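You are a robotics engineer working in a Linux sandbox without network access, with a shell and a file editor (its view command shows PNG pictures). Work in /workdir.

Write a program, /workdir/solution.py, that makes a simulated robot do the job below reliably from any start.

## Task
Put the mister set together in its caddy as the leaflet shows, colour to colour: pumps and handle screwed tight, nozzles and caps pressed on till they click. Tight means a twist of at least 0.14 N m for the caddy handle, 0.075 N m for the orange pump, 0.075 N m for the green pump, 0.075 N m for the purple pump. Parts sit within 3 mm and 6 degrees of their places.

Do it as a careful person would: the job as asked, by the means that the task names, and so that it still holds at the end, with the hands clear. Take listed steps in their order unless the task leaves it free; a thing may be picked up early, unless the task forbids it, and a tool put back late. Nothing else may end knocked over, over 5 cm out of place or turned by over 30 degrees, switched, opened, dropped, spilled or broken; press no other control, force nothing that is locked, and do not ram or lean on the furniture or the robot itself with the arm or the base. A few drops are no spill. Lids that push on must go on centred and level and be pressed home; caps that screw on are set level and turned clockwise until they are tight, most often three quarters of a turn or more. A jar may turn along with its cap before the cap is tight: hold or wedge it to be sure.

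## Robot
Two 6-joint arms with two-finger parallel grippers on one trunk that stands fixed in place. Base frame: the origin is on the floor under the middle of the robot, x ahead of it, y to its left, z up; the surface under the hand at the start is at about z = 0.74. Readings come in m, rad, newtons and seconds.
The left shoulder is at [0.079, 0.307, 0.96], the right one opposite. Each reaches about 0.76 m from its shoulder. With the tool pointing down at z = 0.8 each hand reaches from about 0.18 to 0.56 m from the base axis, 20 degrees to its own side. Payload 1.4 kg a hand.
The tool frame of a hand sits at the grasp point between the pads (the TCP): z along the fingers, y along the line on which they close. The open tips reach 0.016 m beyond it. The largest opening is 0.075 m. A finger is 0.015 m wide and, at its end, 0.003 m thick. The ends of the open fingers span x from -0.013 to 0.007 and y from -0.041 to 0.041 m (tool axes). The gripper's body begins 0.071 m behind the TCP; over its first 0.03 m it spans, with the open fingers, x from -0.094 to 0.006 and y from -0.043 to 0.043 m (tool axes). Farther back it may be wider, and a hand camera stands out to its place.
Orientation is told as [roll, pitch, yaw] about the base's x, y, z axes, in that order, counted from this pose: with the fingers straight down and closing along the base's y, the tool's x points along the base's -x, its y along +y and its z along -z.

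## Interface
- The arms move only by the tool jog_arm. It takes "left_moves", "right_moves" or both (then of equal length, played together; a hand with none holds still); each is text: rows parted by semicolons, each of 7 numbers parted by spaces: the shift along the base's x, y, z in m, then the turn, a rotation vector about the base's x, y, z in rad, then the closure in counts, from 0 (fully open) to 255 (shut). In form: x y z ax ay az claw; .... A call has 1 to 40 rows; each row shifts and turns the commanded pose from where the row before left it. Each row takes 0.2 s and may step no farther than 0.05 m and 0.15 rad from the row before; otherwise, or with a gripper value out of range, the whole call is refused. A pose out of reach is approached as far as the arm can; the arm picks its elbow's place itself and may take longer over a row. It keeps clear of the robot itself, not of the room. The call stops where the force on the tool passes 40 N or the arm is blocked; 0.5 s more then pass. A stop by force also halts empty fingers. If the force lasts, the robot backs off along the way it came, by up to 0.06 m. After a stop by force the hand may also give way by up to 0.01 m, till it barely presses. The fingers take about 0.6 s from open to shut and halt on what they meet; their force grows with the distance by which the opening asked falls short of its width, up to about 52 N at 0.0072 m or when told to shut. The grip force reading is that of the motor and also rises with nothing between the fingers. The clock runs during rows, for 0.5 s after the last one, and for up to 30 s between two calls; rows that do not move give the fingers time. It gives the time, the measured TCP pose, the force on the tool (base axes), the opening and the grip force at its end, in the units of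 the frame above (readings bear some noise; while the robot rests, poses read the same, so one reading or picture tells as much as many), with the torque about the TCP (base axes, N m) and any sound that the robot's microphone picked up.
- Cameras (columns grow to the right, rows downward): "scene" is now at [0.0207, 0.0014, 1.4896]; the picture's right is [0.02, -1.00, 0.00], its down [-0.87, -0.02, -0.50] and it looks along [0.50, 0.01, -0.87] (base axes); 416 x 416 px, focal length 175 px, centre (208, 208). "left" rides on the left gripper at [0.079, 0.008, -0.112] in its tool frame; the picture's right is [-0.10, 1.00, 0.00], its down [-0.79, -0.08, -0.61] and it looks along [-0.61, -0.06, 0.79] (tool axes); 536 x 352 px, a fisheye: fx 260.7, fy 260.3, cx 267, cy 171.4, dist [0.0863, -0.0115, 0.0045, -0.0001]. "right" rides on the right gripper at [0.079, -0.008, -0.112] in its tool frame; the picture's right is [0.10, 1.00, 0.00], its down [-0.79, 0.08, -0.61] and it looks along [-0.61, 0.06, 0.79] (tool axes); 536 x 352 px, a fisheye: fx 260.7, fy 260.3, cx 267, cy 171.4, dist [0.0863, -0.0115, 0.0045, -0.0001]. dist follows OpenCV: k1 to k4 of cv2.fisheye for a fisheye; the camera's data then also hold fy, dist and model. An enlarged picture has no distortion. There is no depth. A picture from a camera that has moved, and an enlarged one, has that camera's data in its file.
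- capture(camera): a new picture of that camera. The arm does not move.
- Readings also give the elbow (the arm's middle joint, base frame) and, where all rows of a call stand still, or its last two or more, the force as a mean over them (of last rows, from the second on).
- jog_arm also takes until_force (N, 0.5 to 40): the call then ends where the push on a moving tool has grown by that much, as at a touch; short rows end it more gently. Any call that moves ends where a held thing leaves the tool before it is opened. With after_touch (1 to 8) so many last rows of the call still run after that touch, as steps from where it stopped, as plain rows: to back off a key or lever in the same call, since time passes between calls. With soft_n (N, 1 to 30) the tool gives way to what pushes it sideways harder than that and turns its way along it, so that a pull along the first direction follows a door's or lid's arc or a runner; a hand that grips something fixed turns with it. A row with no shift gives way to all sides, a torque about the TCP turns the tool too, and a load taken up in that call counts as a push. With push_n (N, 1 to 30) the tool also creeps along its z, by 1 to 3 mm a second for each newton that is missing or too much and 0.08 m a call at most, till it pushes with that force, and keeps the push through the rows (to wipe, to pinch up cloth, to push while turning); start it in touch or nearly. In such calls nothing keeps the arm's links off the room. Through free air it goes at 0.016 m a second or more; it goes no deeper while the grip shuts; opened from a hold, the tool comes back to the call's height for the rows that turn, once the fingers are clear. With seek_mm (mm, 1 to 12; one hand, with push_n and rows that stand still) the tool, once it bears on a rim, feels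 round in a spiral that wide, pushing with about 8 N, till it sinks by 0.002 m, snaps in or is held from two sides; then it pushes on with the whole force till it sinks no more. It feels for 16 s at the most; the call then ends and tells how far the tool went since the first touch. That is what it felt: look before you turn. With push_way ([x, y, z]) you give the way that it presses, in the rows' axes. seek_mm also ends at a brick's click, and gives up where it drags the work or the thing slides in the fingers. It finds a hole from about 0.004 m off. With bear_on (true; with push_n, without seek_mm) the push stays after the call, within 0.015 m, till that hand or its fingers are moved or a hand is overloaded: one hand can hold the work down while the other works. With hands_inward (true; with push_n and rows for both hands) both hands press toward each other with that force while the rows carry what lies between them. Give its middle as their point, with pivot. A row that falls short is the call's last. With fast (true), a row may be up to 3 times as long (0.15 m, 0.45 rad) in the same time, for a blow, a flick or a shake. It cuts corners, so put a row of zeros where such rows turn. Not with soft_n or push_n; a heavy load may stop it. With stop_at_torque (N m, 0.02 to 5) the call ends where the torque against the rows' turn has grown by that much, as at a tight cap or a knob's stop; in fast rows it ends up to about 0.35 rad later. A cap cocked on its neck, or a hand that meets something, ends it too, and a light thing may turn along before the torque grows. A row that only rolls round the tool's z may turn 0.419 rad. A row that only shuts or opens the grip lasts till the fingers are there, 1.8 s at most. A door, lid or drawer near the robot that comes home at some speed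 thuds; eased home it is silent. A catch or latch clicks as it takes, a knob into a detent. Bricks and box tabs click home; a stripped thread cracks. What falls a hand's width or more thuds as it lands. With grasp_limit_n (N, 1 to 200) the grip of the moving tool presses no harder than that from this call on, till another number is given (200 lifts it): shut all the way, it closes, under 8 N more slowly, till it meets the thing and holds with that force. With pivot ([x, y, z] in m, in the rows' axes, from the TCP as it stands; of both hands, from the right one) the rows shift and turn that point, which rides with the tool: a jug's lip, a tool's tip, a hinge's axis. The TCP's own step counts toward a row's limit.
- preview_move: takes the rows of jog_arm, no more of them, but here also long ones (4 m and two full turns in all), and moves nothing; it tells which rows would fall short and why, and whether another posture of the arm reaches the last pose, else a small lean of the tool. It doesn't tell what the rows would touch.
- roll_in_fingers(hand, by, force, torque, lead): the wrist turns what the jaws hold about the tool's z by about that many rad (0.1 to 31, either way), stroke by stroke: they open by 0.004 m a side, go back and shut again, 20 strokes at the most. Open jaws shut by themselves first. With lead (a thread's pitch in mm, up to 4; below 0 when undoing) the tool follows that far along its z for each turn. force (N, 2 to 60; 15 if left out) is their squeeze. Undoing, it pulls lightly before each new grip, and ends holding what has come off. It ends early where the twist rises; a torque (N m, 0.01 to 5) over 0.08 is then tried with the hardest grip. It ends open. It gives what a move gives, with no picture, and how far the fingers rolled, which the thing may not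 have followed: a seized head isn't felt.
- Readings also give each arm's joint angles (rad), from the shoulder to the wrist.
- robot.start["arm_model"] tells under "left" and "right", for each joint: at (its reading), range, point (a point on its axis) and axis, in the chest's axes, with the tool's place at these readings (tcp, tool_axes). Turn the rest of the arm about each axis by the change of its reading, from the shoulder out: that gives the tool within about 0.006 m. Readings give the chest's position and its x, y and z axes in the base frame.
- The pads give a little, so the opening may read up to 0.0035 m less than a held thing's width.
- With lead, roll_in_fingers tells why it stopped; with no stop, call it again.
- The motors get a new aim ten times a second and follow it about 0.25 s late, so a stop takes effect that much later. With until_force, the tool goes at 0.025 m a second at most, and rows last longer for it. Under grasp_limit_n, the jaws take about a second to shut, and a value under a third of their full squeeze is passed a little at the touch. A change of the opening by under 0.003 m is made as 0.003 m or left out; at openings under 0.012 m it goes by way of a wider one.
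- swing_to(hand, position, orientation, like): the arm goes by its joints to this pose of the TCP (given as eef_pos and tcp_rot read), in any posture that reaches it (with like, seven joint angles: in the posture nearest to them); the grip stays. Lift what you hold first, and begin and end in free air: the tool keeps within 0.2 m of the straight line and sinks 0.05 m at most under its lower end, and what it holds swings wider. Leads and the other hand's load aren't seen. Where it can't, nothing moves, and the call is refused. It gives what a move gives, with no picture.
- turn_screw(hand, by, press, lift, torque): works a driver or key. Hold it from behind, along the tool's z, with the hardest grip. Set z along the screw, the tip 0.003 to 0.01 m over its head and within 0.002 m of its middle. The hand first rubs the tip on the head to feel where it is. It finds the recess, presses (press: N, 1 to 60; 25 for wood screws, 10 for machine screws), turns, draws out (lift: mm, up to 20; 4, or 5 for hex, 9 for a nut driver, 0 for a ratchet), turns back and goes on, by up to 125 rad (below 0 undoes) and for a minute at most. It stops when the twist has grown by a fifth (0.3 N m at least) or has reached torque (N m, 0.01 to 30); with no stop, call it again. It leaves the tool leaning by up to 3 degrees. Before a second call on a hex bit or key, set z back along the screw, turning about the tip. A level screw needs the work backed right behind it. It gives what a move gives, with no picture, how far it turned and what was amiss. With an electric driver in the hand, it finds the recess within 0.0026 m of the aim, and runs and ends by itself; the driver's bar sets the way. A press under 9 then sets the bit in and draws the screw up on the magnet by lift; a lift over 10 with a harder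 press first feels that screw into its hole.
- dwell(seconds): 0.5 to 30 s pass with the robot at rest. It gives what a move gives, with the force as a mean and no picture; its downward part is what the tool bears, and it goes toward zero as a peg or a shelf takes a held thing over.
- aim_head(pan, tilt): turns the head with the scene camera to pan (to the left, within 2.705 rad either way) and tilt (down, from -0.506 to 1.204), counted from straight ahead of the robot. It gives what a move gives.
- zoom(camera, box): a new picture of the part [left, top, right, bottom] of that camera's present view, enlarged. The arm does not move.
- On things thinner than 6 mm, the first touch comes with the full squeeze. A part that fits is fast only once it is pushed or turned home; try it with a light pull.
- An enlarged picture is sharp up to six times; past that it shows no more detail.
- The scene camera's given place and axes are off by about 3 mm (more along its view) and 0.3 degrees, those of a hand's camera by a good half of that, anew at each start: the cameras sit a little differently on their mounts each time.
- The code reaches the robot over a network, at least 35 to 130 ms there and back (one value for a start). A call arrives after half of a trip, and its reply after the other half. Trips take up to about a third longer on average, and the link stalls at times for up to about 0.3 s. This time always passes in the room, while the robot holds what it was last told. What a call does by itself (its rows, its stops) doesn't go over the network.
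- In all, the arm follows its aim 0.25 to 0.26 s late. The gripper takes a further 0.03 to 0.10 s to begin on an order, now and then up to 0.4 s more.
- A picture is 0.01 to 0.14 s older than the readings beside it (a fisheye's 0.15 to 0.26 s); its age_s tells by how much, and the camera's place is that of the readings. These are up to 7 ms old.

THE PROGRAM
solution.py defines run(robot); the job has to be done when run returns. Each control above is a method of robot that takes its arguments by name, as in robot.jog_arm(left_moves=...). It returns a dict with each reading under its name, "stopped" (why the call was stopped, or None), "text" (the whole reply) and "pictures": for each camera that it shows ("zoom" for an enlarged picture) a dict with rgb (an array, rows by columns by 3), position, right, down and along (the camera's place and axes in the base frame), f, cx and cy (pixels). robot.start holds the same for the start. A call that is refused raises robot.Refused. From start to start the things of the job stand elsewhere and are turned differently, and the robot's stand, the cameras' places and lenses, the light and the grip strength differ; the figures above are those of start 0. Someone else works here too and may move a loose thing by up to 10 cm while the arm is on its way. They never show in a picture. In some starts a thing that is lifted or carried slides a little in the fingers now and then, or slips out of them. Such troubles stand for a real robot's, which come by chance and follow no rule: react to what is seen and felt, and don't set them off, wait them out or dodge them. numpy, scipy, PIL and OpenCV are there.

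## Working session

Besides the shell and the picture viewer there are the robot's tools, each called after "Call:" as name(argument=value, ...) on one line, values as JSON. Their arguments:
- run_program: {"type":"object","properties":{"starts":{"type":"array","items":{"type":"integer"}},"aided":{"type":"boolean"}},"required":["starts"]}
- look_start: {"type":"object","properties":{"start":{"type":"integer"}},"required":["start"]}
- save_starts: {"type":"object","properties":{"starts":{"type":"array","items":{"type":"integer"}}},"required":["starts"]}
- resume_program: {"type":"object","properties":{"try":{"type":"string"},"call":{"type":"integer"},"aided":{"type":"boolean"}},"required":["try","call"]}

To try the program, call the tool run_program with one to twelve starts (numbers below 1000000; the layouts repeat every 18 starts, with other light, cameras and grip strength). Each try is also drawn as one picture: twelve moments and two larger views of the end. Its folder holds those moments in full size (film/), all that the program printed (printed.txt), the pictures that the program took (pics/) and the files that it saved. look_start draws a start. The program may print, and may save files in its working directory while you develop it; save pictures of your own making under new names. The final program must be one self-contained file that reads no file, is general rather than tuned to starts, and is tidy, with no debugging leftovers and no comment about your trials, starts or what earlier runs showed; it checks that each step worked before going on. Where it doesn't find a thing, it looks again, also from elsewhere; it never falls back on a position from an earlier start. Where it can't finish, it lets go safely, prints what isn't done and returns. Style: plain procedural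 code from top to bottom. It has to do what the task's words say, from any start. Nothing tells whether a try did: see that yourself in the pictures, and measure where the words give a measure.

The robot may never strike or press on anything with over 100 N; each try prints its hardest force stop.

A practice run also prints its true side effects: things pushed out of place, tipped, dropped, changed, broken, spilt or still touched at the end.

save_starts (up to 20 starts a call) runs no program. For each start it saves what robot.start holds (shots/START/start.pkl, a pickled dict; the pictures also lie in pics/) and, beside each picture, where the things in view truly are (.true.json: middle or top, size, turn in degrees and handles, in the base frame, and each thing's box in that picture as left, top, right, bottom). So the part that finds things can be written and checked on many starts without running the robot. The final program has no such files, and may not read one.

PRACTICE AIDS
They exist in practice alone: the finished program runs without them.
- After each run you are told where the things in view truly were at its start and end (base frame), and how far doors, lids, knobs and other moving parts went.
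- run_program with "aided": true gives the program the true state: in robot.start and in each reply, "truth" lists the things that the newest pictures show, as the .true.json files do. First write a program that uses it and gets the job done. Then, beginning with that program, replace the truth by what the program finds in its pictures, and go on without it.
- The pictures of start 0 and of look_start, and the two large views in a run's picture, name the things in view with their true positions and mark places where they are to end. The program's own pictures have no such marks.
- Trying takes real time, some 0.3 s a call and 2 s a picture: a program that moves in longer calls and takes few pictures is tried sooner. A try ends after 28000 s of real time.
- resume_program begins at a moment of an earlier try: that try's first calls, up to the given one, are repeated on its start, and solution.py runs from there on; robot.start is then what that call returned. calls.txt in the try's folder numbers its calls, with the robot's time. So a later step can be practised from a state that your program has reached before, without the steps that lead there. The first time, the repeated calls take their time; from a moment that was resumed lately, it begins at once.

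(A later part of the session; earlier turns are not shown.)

```bash
cd /workdir && ls runs | tail -20
```

```text
052_start172
052_start173
052_start174
052_start175
052_start176
052_start177
052_start178
052_start179
053_start176
053_start177
053_start180
053_start181
053_start182
053_start183
053_start184
053_start185
053_start186
053_start187
053_start188
053_start189
```

```bash
cd /workdir && grep -n "^def \|^[A-Z_]* = " src/p9_assembly.py && wc -l src/*.py
```

```text
5:FITS = {kind: dict(zip(('place', 'rise', 'clear', 'mouth', 'rest', 'step'), np.array(heights) * MM)) for kind, heights in {
9:SEARCH = ((0, 0), (-1, 0), (1, 0), (0, 0), (-2, 0), (2, 0), (-0.5, -0.6), (0.5, 0.6), (-0.5, 0.6), (0.5, -0.6), (-3, 0), (3, 0))
10:PUSH_GRIPS = {'nozzle': 45, 'cap': 35}
13:def seat_of(name):
18:def place_of(name):
24:def stack_under(name):
30:def moved_to(pose, place):
36:def refit_caddy(view, reach):
47:def glance_at_caddy(hand):
51:def refit_seat(view, name, reach):
65:def look_at_seat(hand, name):
71:def check_both(hand, name, reach):
79:def lip_of(name):
84:def enter(hand, name, spin):
139:def height_over_place(name):
143:def inspect(hand, name, heights):
162:def seen_on_seat(hand, name):
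183:def press_home(hand, name, touch):
206:def comes_free(hand, name):
218:def press_on(hand, name):
234:def count_as_set(name):
238:def leave_on_seat(hand, name):
256:def set_on_seat(hand, name, spin):
268:def press_again(name):
281:THREADS = {'pump': 3 * MM, 'handle': 1 * MM}
282:STROKE_STEP = np.radians(6)
285:def plan_strokes(name):
307:def stroke_once(hand, name, tools, grip, push, **stop):
337:def screw_pump(hand, name, tools):
356:def screw_handle(hand, name, tools):
377:def screw(name):
396:def is_set(name):
400:def cost_of_taking(name):
404:def fenced_in(name):
417:def clear_the_way():
425:def make_room(name, point):
433:def put_in(name):
457:def over_seat(name, leeway):
463:def free_hand(hand):
482:def recover():
490:def attempt(step, *arguments):
501:def went_well(step, *arguments):
510:def assemble():
531:def run(robot):
    72 src/dev.py
    68 src/devhook.py
    41 src/kin.py
   236 src/p1_geometry.py
   166 src/p2_motion.py
   145 src/p3_shapes.py
   195 src/p4_vision.py
    88 src/p5_calibration.py
   156 src/p6_planning.py
   501 src/p7_survey.py
   451 src/p8_handling.py
   543 src/p9_assembly.py
    33 src/vis.py
  2695 total
```

```bash
cd /workdir && cat src/p9_assembly.py
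```

```text
# ---------------------------------------------------------------- setting a part on its seat

# For each kind: the height of its place over its seat's foot; how far above that place it begins its way down, passes
# over its seat, meets the seat's mouth and comes to rest by itself; and the step by which it feels for the mouth.
FITS = {kind: dict(zip(('place', 'rise', 'clear', 'mouth', 'rest', 'step'), np.array(heights) * MM)) for kind, heights in {
    'funnel': (9, 50, 17, 16.8, 0, 1.2), 'bottle': (9, 50, 17.6, 17.5, 0, 1.2), 'pump': (17.5, 95, 65.2, 10.2, 6, 3.0),
    'nozzle': (79.2, 40, 7.7, 7.55, 7.5, 0.9), 'cap': (71, 52, 22, 8.3, 8, 1.0), 'handle': (28.4, 42, 12.6, 12.3, 4, 1.6)}.items()}
# Steps ahead of the camera, the way in which a picture tells least, and across.
SEARCH = ((0, 0), (-1, 0), (1, 0), (0, 0), (-2, 0), (2, 0), (-0.5, -0.6), (0.5, 0.6), (-0.5, 0.6), (0.5, -0.6), (-3, 0), (3, 0))
PUSH_GRIPS = {'nozzle': 45, 'cap': 35}


def seat_of(name):
    kind, colour = PARTS[name]
    return {'pump': '%s bottle' % colour, 'nozzle': '%s pump' % colour, 'cap': '%s pump' % colour}.get(kind, 'caddy')


def place_of(name):
    kind, colour = PARTS[name]
    across = {'bottle': SOCKETS.get(colour), 'funnel': FUNNEL_HOLE}.get(kind, (0, 0))
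    return things[seat_of(name)]['pose'] @ shift([*across, FITS[kind]['place']])


def stack_under(name):
    """The parts that are set in the socket where this one belongs, from the bottle up."""
    below = itertools.takewhile(lambda other: other != name, PARTS)
    return [other for other in below if PARTS[other][1] == PARTS[name][1] and other in things and things[other]['state'] == 'set']


def moved_to(pose, place):
    """A round part's pose, brought to a place with as little turning as it needs."""
    pose = swing(pose[:3, 2], place[:3, 2]) @ pose
    return shift(place[:3, 3] - pose[:3, 3]) @ pose


def refit_caddy(view, reach):
    """Fit the caddy to a picture, starting from where it would stand level on the table. Tells how well it shows."""
    before = things['caddy']['pose']
    before = standing_at([*before[:2, 3], heading(before[:, 0])], world['table'])
    pose, share, _ = fit(view, [('caddy', np.eye(4))], before, before @ shift(UP * CADDY_TOP),
                         [reach, reach, 1 * MM, 0.002, 0.002, 5 * reach], reach, others_than('caddy'))
    if share > 0.6:
        set_caddy(pose)
    return share


def glance_at_caddy(hand):
    refit_caddy(look(hand, apply(things['caddy']['pose'], UP * CADDY_TOP), 0.11), 6 * MM)


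def refit_seat(view, name, reach):
    """Fit what a part goes on to a picture: the caddy, or the stack in its socket. Tells how well it shows."""
    if seat_of(name) == 'caddy':
        return refit_caddy(view, reach)
    stack = stack_under(name)
    pieces = [(things[part]['kind'], inverse(things[stack[0]]['pose']) @ things[part]['pose']) for part in stack]
    socket = place_of(stack[0])
    pose, share, _ = fit(view, pieces, socket, socket, [1.5 * MM, 1.5 * MM, 1 * MM, 0.008, 0.008, 0], reach, others_than(*stack))
    if share > 0.5:
        for part, (_, inner) in zip(stack, pieces):
            things[part]['pose'] = pose @ inner
    return share


def look_at_seat(hand, name):
    """A picture of a part together with its seat."""
    ends = np.array([middle_of(things[name]), place_of(name)[:3, 3] - UP * 15 * MM])
    return look(hand, ends.mean(0), length(ends[1] - ends[0]) / 2 + (70 if seat_of(name) == 'caddy' else 30) * MM)


def check_both(hand, name, reach):
    """Measure the held part and its seat in one picture."""
    view = look_at_seat(hand, name)
    check_load(hand, view)
    if refit_seat(view, name, reach) < 0.5 and in_picture(view, project(view, place_of(name)[:3, 3]), 40):
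        raise Trouble('the seat of the %s is not where it was' % name)


def lip_of(name):
    """The point of a part, in its own frame, that meets the seat's mouth."""
    return UP * (56 * MM if things[name]['kind'] == 'pump' else 0)


def enter(hand, name, spin):
    """Bring a held part down on its seat. Plunges that end in the air show by how much the aim must be trimmed."""
    arm, kind, lip = arms[hand], things[name]['kind'], lip_of(name)
    heights = FITS[kind]
    lead = lead_down(hand, shift(UP * heights['mouth']) @ spin @ inverse(arm['hold']))
    trim = np.zeros(3)

    def go_to(height, drop):
        goal = shift(offset) @ moved_to(spin, place_of(name)) @ shift(UP * height)
        plunge(hand, shift(trim) @ goal @ inverse(arm['hold']), max(drop, height_over_place(name) - height), lead)
        miss = apply(things[name]['pose'], lip) - apply(goal, lip)
        say('   plunge to %.1f' % (height * 1000), 'miss', miss * 1000, 'trim', trim * 1000)
        if max(length(miss), length(trim)) > 14 * MM:
            raise Trouble('the %s is held up on its way down' % name)
        return miss

    ahead, correction = level(heading(spin[:3, 3] - camera_now(hand)[:3, 3])), np.zeros(3)
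    for attempt, (out, across) in enumerate(SEARCH[:1] * (kind in PUSH_GRIPS) + SEARCH):
        wanted = (out * ahead + across * np.cross(UP, ahead)) * heights['step']
        offset = wanted + correction
        say('  attempt', name, attempt, 'correction %.1f %.1f' % (correction @ ahead * 1000, np.cross(ahead, correction)[2] * 1000))
        if attempt == 0:
            trim = trim - go_to(heights['clear'] + 13 * MM, 18 * MM)
        trim = trim - go_to(heights['clear'] + 6 * MM, 18 * MM) * (0.8 if attempt == 0 else 0.3)
        check_both(hand, name, 4 * MM)
        if kind == 'pump' and any(go_to(heights['clear'] - depth, 18 * MM)[2] > 4 * MM for depth in (8 * MM, 24 * MM)):
            continue
        for count in range(5):
            miss = go_to(heights['mouth'] + 4.5 * MM, 18 * MM)
            trim = trim - 0.5 * miss
            if length(miss[:2]) < (0.45 + 0.1 * count) * MM and abs(miss[2]) < 2 * MM:
                break
        if kind in PUSH_GRIPS:
            miss = go_to(heights['mouth'] - 1.5 * MM, 24 * MM)
            squeeze(hand, PUSH_GRIPS[kind])
            sink(hand, 0, arm['hold'][:3, 3], 2)
            arm['touch'] = tool_now(hand)
            aside = press_on(hand, name)
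            if aside is None:
                return
            correction = correction - 0.7 * (aside - wanted - miss * [1, 1, 0])
            if length(correction) > 6 * MM:
                correction = -correction / 3  # a part that sinks behind its seat looks like one that is short of it
        else:
            go_to(heights['mouth'] - (3 if kind == 'pump' else 6.5) * MM, 27 * MM)
            arm['swing'] = LOOSE_SWING
            if kind == 'handle':
                check_both(hand, name, 4 * MM)
            if kind == 'pump' or over_seat(name, 6 * MM) < heights['mouth'] - 3.5 * MM:
                sink(hand, max(height_over_place(name) - heights['rest'], 0), apply(arm['hold'], lip), 3)
                return
        arm['swing'] = LOOSE_SWING
    raise Trouble('the %s does not go in' % name)


def height_over_place(name):
    return apply(inverse(place_of(name)), things[name]['pose'][:3, 3])[2]


def inspect(hand, name, heights):
    """Look at a part that has been left on its seat at one of some heights. Gives its height over its place."""
    thing = things[name]
    thing['pose'] = place_of(name) @ shift(UP * heights[0])
    view = look_at_seat(hand, name)
    refit_seat(view, name, 4 * MM)
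    starts = [place_of(name) @ shift(UP * height) for height in heights]
    others = others_than(name, *stack_under(name)[1:])
    pose, share, _ = max((fit(view, [(thing['kind'], np.eye(4))], start, start, [0.5 * MM, 0.5 * MM, 2 * MM, 0.02, 0.02, 0],
                              3 * MM, others) for start in starts), key=lambda result: result[1])
    off = apply(inverse(place_of(name)), pose[:3, 3])
    say('  inspect', name, 'off', off * 1000, 'tilt %.1f' % np.degrees(angle_between(pose[:3, 2], UP)), 'share %.2f' % share)
    if share < 0.5:
        forget(name)
        raise Trouble('the %s is not on its seat' % name)
    thing['pose'] = pose
    return off[2]


def seen_on_seat(hand, name):
    """Where a held part is from its place, by a picture alone, which holds also while a load bends the arm.

    The picture gives a sight line. Gives its point nearest to the seat's axis, where the part is if it is centred,
    and how far the part is aside if it rests on its seat's mouth.
    """
    view = look_at_seat(hand, name)
    check_load(hand, view)
    seat, place = stack_under(name), place_of(name)
    pieces = [(things[part]['kind'], inverse(place) @ things[part]['pose']) for part in seat]
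    pose, share, _ = fit(view, pieces, place, place, [5 * MM] * 3 + [0.03] * 3, 11 * MM, others_than(*seat), 0)
    if share < 0.5:
        raise Trouble('the seat of the %s does not show' % name)
    eye, foot = apply(place @ inverse(pose), [view['eye'], things[name]['pose'][:3, 3]]) - place[:3, 3]
    ray = unit(foot - eye)
    over = foot - ray * (foot[:2] @ ray[:2]) / (ray[:2] @ ray[:2])
    beyond = np.clip((FITS[things[name]['kind']]['mouth'] - over[2]) * ray[2] / (ray[2] ** 2 + 0.03), -4 * MM, 4 * MM)
    say('   seen height %.1f beyond %.1f across %.1f dep %.0f' % (over[2] * 1000, beyond * 1000, np.cross(unit(ray * [1, 1, 0]), over)[2] * 1000, -np.degrees(np.arcsin(ray[2]))))
    return over, (over + beyond * ray) * [1, 1, 0]


def press_home(hand, name, touch):
    """Press a held part down harder and harder till it snaps. Tells whether it has been pressed in full.

    Given the height at which the part touched, stop early unless it gives way from there along the seat's axis.
    """
    arm = arms[hand]
    aim, load, caught = arm['aim'], bearing(hand, arm['q'], arm['hold'][:3, 3], 1.0), True
    for force in range(3, 28, 3):
        try:
            send(hand, np.linspace(arm['aim'], aim + force * load, 4)[1:])
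        except Stopped:
            break
        say('   press', force, world['reading'][hand + '_ft_force'], 'height %.1f' % (height_over_place(name) * 1000))
        if force == 9 and touch is not None and not arm['snapped']:
            over = seen_on_seat(hand, name)[0]
            caught = over[2] < touch - 0.7 * MM and length(over[:2]) < (0.7 if things[name]['kind'] == 'nozzle' else 2) * MM
        if arm['snapped'] or not caught:
            break
    send(hand, np.linspace(arm['aim'], aim, force // 4 + 2)[1:])
    things[name]['presses'] = things[name].get('presses', 0) + caught
    return caught or arm['snapped']


def comes_free(hand, name):
    """Lift a held part a little and tell whether its seat stays behind; if that comes along, put both back."""
    arm = arms[hand]
    height = min(seen_on_seat(hand, name)[0][2], FITS[things[name]['kind']]['mouth'] + 2 * MM)
    glide(hand, shift(UP * 12 * MM) @ arm['touch'], 0.3, learn=False)
    if seen_on_seat(hand, name)[0][2] > height + 3 * MM:
        arm['touch'] = None
        return True
    glide(hand, arm['touch'], 0.3, learn=False)
    return False


def press_on(hand, name):
    """Press home a held part that touches its seat. If it is not centred, lift it off and give how far it was aside.

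    A nozzle that is pressed hard off centre jams on the stem, so it has to be seen to give way first, or to hold on.
    """
    kind = things[name]['kind']
    for tugs in range(3):
        over, aside = seen_on_seat(hand, name)
        sure = tugs == 2 or kind == 'cap' and over[2] < FITS[kind]['mouth'] - 3 * MM
        if (tugs or kind == 'cap' or length(aside) < 2.5 * MM) and press_home(hand, name, None if sure else over[2]):
            return None
        if comes_free(hand, name):
            break
    return aside


def count_as_set(name):
    things[name].update(state='set', pose=place_of(name))


def leave_on_seat(hand, name):
    """Let go of a part on its seat, and see how it sits."""
    thing = things[name]
    kind, heights = thing['kind'], FITS[thing['kind']]
    highest = {'pump': 14 * MM, 'handle': 7.5 * MM}.get(kind, 4.5 * MM)
    if kind in PUSH_GRIPS and not arms[hand]['snapped']:
        highest = 1.8 * MM if thing.get('presses', 0) > 1 else -np.inf
    let_go(hand, 'started')
    back_off(hand)
    height = inspect(hand, name, [heights['rest'] * (kind in THREADS), heights['mouth']])
    thing.update({'out of sight': True, 'seen closely': True})
    if height > highest or angle_between(thing['pose'][:3, 2], UP) > 0.09:
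        thing['state'] = 'started' if kind in (*PUSH_GRIPS, 'pump') else 'loose'
        raise Trouble('the %s has not gone home' % name)
    if kind not in THREADS:
        count_as_set(name)


def set_on_seat(hand, name, spin):
    """Bring a held part to its seat and leave it there, pushed home unless it is to be screwed."""
    hover = shift(UP * FITS[things[name]['kind']]['rise']) @ spin @ inverse(arms[hand]['hold'])
    travel(hand, motor_angles(hand, hover)[0], pace=0.7)
    rest(hand)
    if seat_of(name) != 'caddy':
        glance_at_caddy(hand)
    check_both(hand, name, 8 * MM)
    enter(hand, name, spin)
    leave_on_seat(hand, name)


def press_again(name):
    """Take hold of a part that has not gone home and press it home, or else lift it off."""
    hand = grasp(name)
    squeeze(hand, PUSH_GRIPS[things[name]['kind']])
    if press_on(hand, name) is None:
        leave_on_seat(hand, name)
    else:
        lift(hand, 30 * MM)


# ---------------------------------------------------------------- screwing

# For each kind: the thread's pitch.
THREADS = {'pump': 3 * MM, 'handle': 1 * MM}
STROKE_STEP = np.radians(6)


def plan_strokes(name):
    """The hand, and its poses about the foot of a part, for the longest easy stroke clockwise."""
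    kind, foot = things[name]['kind'], shift(place_of(name)[:3, 3] + UP * FITS[things[name]['kind']]['rest'] / 2)
    best = (-np.inf, None, None)
    for hand, lean in itertools.product(HANDS, np.radians(np.arange(-20, 61, 10))):
        yaws = azimuth_from(hand, foot[:3, 3]) + np.arange(np.pi, -np.pi, -STROKE_STEP)
        tools = np.array([turn(UP * yaw) for yaw in yaws]) @ inverse(hold_for(kind, lean))
        cost = strain_of(hand, foot @ tools, GRIPS[kind][1] + 12 * MM, around(name), 12 * MM)
        q = motor_angles(hand, foot @ tools)[0]
        cost[1:][np.abs(np.diff(q, axis=0)).max(1) > 0.4] = np.inf
        for count in range(4, 19):
            windows = np.lib.stride_tricks.sliding_window_view(cost, count + 1)
            scores = 5 * np.log(count) - (windows.max(1) + windows.mean(1)) / 2
            if scores.max() > best[0]:
                best = (scores.max(), hand, tools[np.argmax(scores):][:count + 1])
                note = (np.degrees(lean), count * 6, windows[np.argmax(scores)].max())  # dev
    if best[1] is None:
        raise Cramped('neither hand has room to turn the %s' % name, foot[:3, 3])
    say(' strokes', name, best[1], 'lean %.0f sweep %d cost %.1f' % note)
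    return best[1:]


def stroke_once(hand, name, tools, grip, push, **stop):
    """Grip a part, turn it while bearing down, let go and turn back. Gives the angle turned, and whether the twist stopped it."""
    arm, kind = arms[hand], things[name]['kind']
    tools = shift(things[name]['pose'][:3, 3]) @ tools
    axis = things[name]['pose'][:3, 3] + UP * GRIPS[kind][0]
    point = apply(inverse(tools[0]), axis)
    path = motor_angles(hand, tools)[0]
    follow(hand, [path[0]], 0.3, learn=False)
    if not squeeze(hand, grip, GRIPS[kind][1]):
        raise Trouble('the fingers have missed the %s' % name)
    pressed = np.array([q + bearing(hand, q, point, push) for q in path])
    pressed += np.clip(np.gradient(pressed, axis=0) / 0.003, -1, 1) * arm['band'] - arm['bias']
    send(hand, np.linspace(arm['aim'], pressed[0], push // 5 + 2)[1:])
    before = tool_now(hand)
    try:
        reading = send(hand, pressed[1:], **stop)
    except Stopped as stopped:
        reading = stopped.args[1]
        if not stop or 'orque' not in str(reading['stopped']):
            raise
    turned = -rotation_vector(tool_now(hand) @ inverse(before))[2]
    say('   stroke grip %d push %d: turned %.0f twist %.3f' % (grip, push, np.degrees(turned), twist_of(reading, hand, axis)), reading['stopped'],
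        'at', (apply(tool_now(hand), point) - axis) * 1000, 'F', reading[hand + '_ft_force'])
    end = np.argmin(length(path - arm['q']))
    send(hand, np.linspace(arm['aim'], arm['q'] - arm['bias'], push // 5 + 2)[1:])
    open_to(hand, GRIPS[kind][1] + 12 * MM)
    follow(hand, path[end::-1], 0.8, learn=False)
    return turned, bool(reading['stopped'])


def screw_pump(hand, name, tools):
    """Run a pump down on its bottle, then tighten it while bearing down so hard that the bottle holds in its socket."""
    height, turned, tightened, sunk = inspect(hand, name, [height_over_place(name)]), things[name].get('turned', 0.0), 0.0, 0.0
    while tightened < np.radians(240) or sunk > 0.7 * MM:
        if turned > np.radians(2600):
            raise Trouble('the %s does not run down its thread' % name)
        down = height < 2.5 * MM
        push = 24 if down else min(6 + 6 * int(turned / np.radians(400)), 24)
        angle = 0.0
        while angle < np.radians(130):
            angle += max(stroke_once(hand, name, tools, 45 if push > 10 else 25, push)[0], STROKE_STEP)
        turned = things[name]['turned'] = turned + angle
        tightened += angle * (down and turned > np.radians(750))
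        sunk = height - inspect(hand, name, [max(height - angle / (2 * np.pi) * THREADS['pump'], 0), height])
        height -= sunk
    if height > 2.8 * MM:
        raise Trouble('the %s is not down on its bottle' % name)


def screw_handle(hand, name, tools):
    """Turn the handle till two strokes in a row end early against a firm twist."""
    thing = things[name]
    turned, checked, firm, limit = thing.get('turned', 0.0), -np.inf, 0, 0.17
    while firm < 2:
        if turned > np.radians(3000) or limit > 0.45:
            raise Trouble('the handle does not come tight')
        height = max(FITS['handle']['rest'] - turned / (2 * np.pi) * THREADS['handle'], 0)
        if turned > checked + np.radians(240):
            checked = turned
            inspect(hand, name, [height])
        thing['pose'] = place_of(name) @ shift(UP * height)
        angle, stopped = stroke_once(hand, name, tools, 26 if turned < np.radians(1900) else 40, 8,
                                     stop_at_torque=limit + 0.05 * firm)
        turned = thing['turned'] = turned + max(angle, STROKE_STEP)
        firm = firm + 1 if stopped and turned > np.radians(1000) else 0
        limit += 0.04 * (stopped and not firm)
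    if inspect(hand, name, [0.0]) > 2.5 * MM:
        raise Trouble('the handle is not down on the caddy')


def screw(name):
    hand, tools = plan_strokes(name)
    kind = things[name]['kind']
    start = shift(things[name]['pose'][:3, 3]) @ tools[0]
    take_turn(hand)
    open_to(hand, GRIPS[kind][1] + 16 * MM)
    travel(hand, motor_angles(hand, shift(unit(UP - start[:3, 2]) * 40 * MM) @ start)[0])
    rest(hand)
    glance_at_caddy(hand)
    inspect(hand, name, [height_over_place(name)])
    glide(hand, shift(things[name]['pose'][:3, 3]) @ tools[0], 0.3)
    (screw_pump if kind == 'pump' else screw_handle)(hand, name, tools)
    count_as_set(name)
    back_off(hand)
    glance_at_caddy(hand)


# ---------------------------------------------------------------- the job

def is_set(name):
    return name in things and things[name]['state'] == 'set'


def cost_of_taking(name):
    return min([option['cost'] for option in grasps_of(name, False) or grasps_of(name, True)], default=HOPELESS)


def fenced_in(name):
    """Whether a part would be much harder to take than now, once its turn has come and the caddy has filled."""
    now, cost = dict(things), cost_of_taking(name)
    for other, (kind, colour) in PARTS.items():
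        if other != name and STEPS.index(kind) <= STEPS.index(PARTS[name][0]):
            things[other] = dict(new_thing(kind, place_of(other), colour), state='set')
    later = cost_of_taking(name)
    things.clear()
    things.update(now)
    say('  fence', name, 'now %.0f later %.0f' % (cost, later))
    return later > max(AWKWARD, cost + REGRASP_COST)


def clear_the_way():
    """Move aside those parts near the caddy that it would fence in."""
    for name, (kind, _) in PARTS.items():
        if (kind in STEPS[2:] and name in things and things[name]['state'] == 'loose' and not things[name].get('moved')
                and distance_to(things['caddy'], middle_of(things[name])) < 0.12 and fenced_in(name)):
            move_aside(name)


def make_room(name, point):
    """Move aside the loose part that is nearest to a point where a hand finds no room for another part."""
    near = [(float(distance_to(thing, point)), other) for other, thing in things.items()
            if other in PARTS and other != name and thing['state'] == 'loose' and not thing.get('moved')]
    if near and min(near)[0] < 0.2:
        move_aside(min(near)[1])


def put_in(name):
    """Take a part from wherever it is to its place, putting it down on the way where one grasp will not do."""
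    if holder() and arms[holder()]['load'] != name:
        move_aside(arms[holder()]['load'])
    if name not in things:
        survey([name], 6)
    if name not in things:
        world['fallen'].add(name)
        raise Trouble('the %s is not to be seen' % name)
    if things[name]['state'] == 'loose':
        things[name]['aside'] = False
    if things[name]['state'] == 'started' and things[name]['kind'] in PUSH_GRIPS:
        press_again(name)
    for _ in range(4):
        if things[name]['state'] in ('loose', 'held'):
            hand = holder() or pick(name)
            pose, on_seat = plan_put(hand, name)
            (set_on_seat if on_seat else put_down)(hand, name, pose)
    if things[name]['state'] == 'started':
        screw(name)
    if not is_set(name):
        raise Trouble('the %s does not get to its place' % name)


def over_seat(name, leeway):
    """How high a part is over its place, if it is within some leeway of the line up from there."""
    foot = apply(inverse(place_of(name)), things[name]['pose'][:3, 3]) if seat_of(name) in things else np.ones(3)
    return foot[2] if length(foot[:2]) < leeway and foot[2] > -20 * MM else np.inf


def free_hand(hand):
    """Bring a hand out of where it got into trouble. It keeps what it holds, unless that may be caught on its seat."""
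    arm, name = arms[hand], arms[hand]['load']
    if name and not still_held(hand):
        let_go(hand, 'loose')
        forget(name)
    elif name and arm['touch'] is not None:
        glide(hand, arm['touch'], 0.3, learn=False)
        let_go(hand, 'started')
        things[name]['pose'] = place_of(name) @ shift(UP * FITS[things[name]['kind']]['mouth'] / 2)
    elif name:
        lift(hand, max(40 * MM, FITS[things[name]['kind']]['rise'] - over_seat(name, 30 * MM)))
        if not refit_load(hand, look_at(hand, name, 10 * MM)):
            things[name]['aside'] = True
    if not arm['load'] and tool_now(hand)[2, 3] < world['table'] + 0.2:
        open_to(hand, min(arm['width'] + 8 * MM, FULL_OPENING))
        back_off(hand)


def recover():
    """After a trouble: shun the poses that led to it, get the hands clear and look at the table again."""
    for hand in HANDS:
        arms[hand]['barred'].append(arms[hand]['goal'])
        free_hand(hand)
    survey([], 0)


def attempt(step, *arguments):
    """Run a step. Gives the trouble that it ran into, if any."""
    try:
        step(*arguments)
    except (Trouble, world['robot'].Refused, LookupError, TypeError, ValueError, cv2.error) as trouble:
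        print('Trouble:', trouble.args[0] if isinstance(trouble, Trouble) else repr(trouble))
        say('TROUBLE' if isinstance(trouble, Trouble) else 'TROUBLE CRASH ' + _tb.format_exc(), trouble.args[0], _tb.format_exc().count(', in ') and [line.split(', in ')[-1] for line in _tb.format_exc().split('\n') if ', in ' in line])
        return trouble
    return None


def went_well(step, *arguments):
    """Run a step, and recover if it runs into trouble."""
    world['trouble'] = attempt(step, *arguments)
    for _ in range(3 if world['trouble'] else 0):
        if not attempt(recover):
            break
    return not world['trouble']


def assemble():
    """Put in the parts step by step, those for the far sockets first, turning to another when one gives trouble."""
    tries, step = dict.fromkeys(PARTS, 0), STEPS[0]
    for _ in range(3):
        if went_well(clear_the_way):
            break
    while not all(map(is_set, PARTS)):
        kind = next(PARTS[name][0] for name in PARTS if not is_set(name))
        if kind != step:
            step = kind
            went_well(survey, [], 0)
        held = holder() and arms[holder()]['load']
        name = min((name for name in PARTS if PARTS[name][0] == kind and not is_set(name)),
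                   key=lambda name: (name != held, tries[name], -length(place_of(name)[:2, 3])))
        if tries[name] == 7:
            return
        tries[name] += 1
        if not went_well(put_in, name) and isinstance(world['trouble'], Cramped) and tries[name] > 1:
            went_well(make_room, name, world['trouble'].args[1])


def run(robot):
    start_up(robot)
    if any(not attempt(get_ready) for _ in range(4)):
        assemble()
    for _ in range(2):
        if holder():
            went_well(move_aside, arms[holder()]['load'])
    for hand in HANDS:
        if arms[hand]['load']:
            attempt(let_go, hand, 'loose')
        attempt(park, hand)
    undone = [name for name in PARTS if not is_set(name)]
    print('Not done: ' + ', '.join(undone) if undone else 'The mister set is together.')
```

```bash
cd /workdir && cat tools/log.sh && grep -h "DONE" runs/05[0-3]_*/dev.txt | grep nozzle | head -5
```

```text
#!/bin/bash
# short log of a run: log.sh RUN [from call] [to call]
awk -F'[][ ]' -v a=${2:-0} -v b=${3:-99999} '/^\[/{c=$2} c>=a && c<=b' /workdir/runs/$1/dev.txt | grep -v "${SKIP:-fit v\|try v\|plunge to\|CHECKPOINT\|  block \|  found \|   press }" | cut -c1-${W:-200}
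[714 1336s] DONE green nozzle (array([ 43., -36.,  93.]), 0, [0.485, -0.008, 0.76], -175.0) cpu 110
[751 1394s] DONE orange nozzle (array([36., 42., 92.]), 0, [0.485, -0.008, 0.76], -175.0) cpu 112
[788 1450s] DONE purple nozzle (array([-35., -43.,  92.]), 0, [0.485, -0.008, 0.76], -175.0) cpu 113
[664 1131s] DONE purple nozzle (array([16., 54., 92.]), 0, [0.504, -0.034, 0.76], 28.0) cpu 67
[700 1179s] DONE orange nozzle (array([-15., -52.,  92.]), 0, [0.504, -0.034, 0.76], 28.0) cpu 69
```

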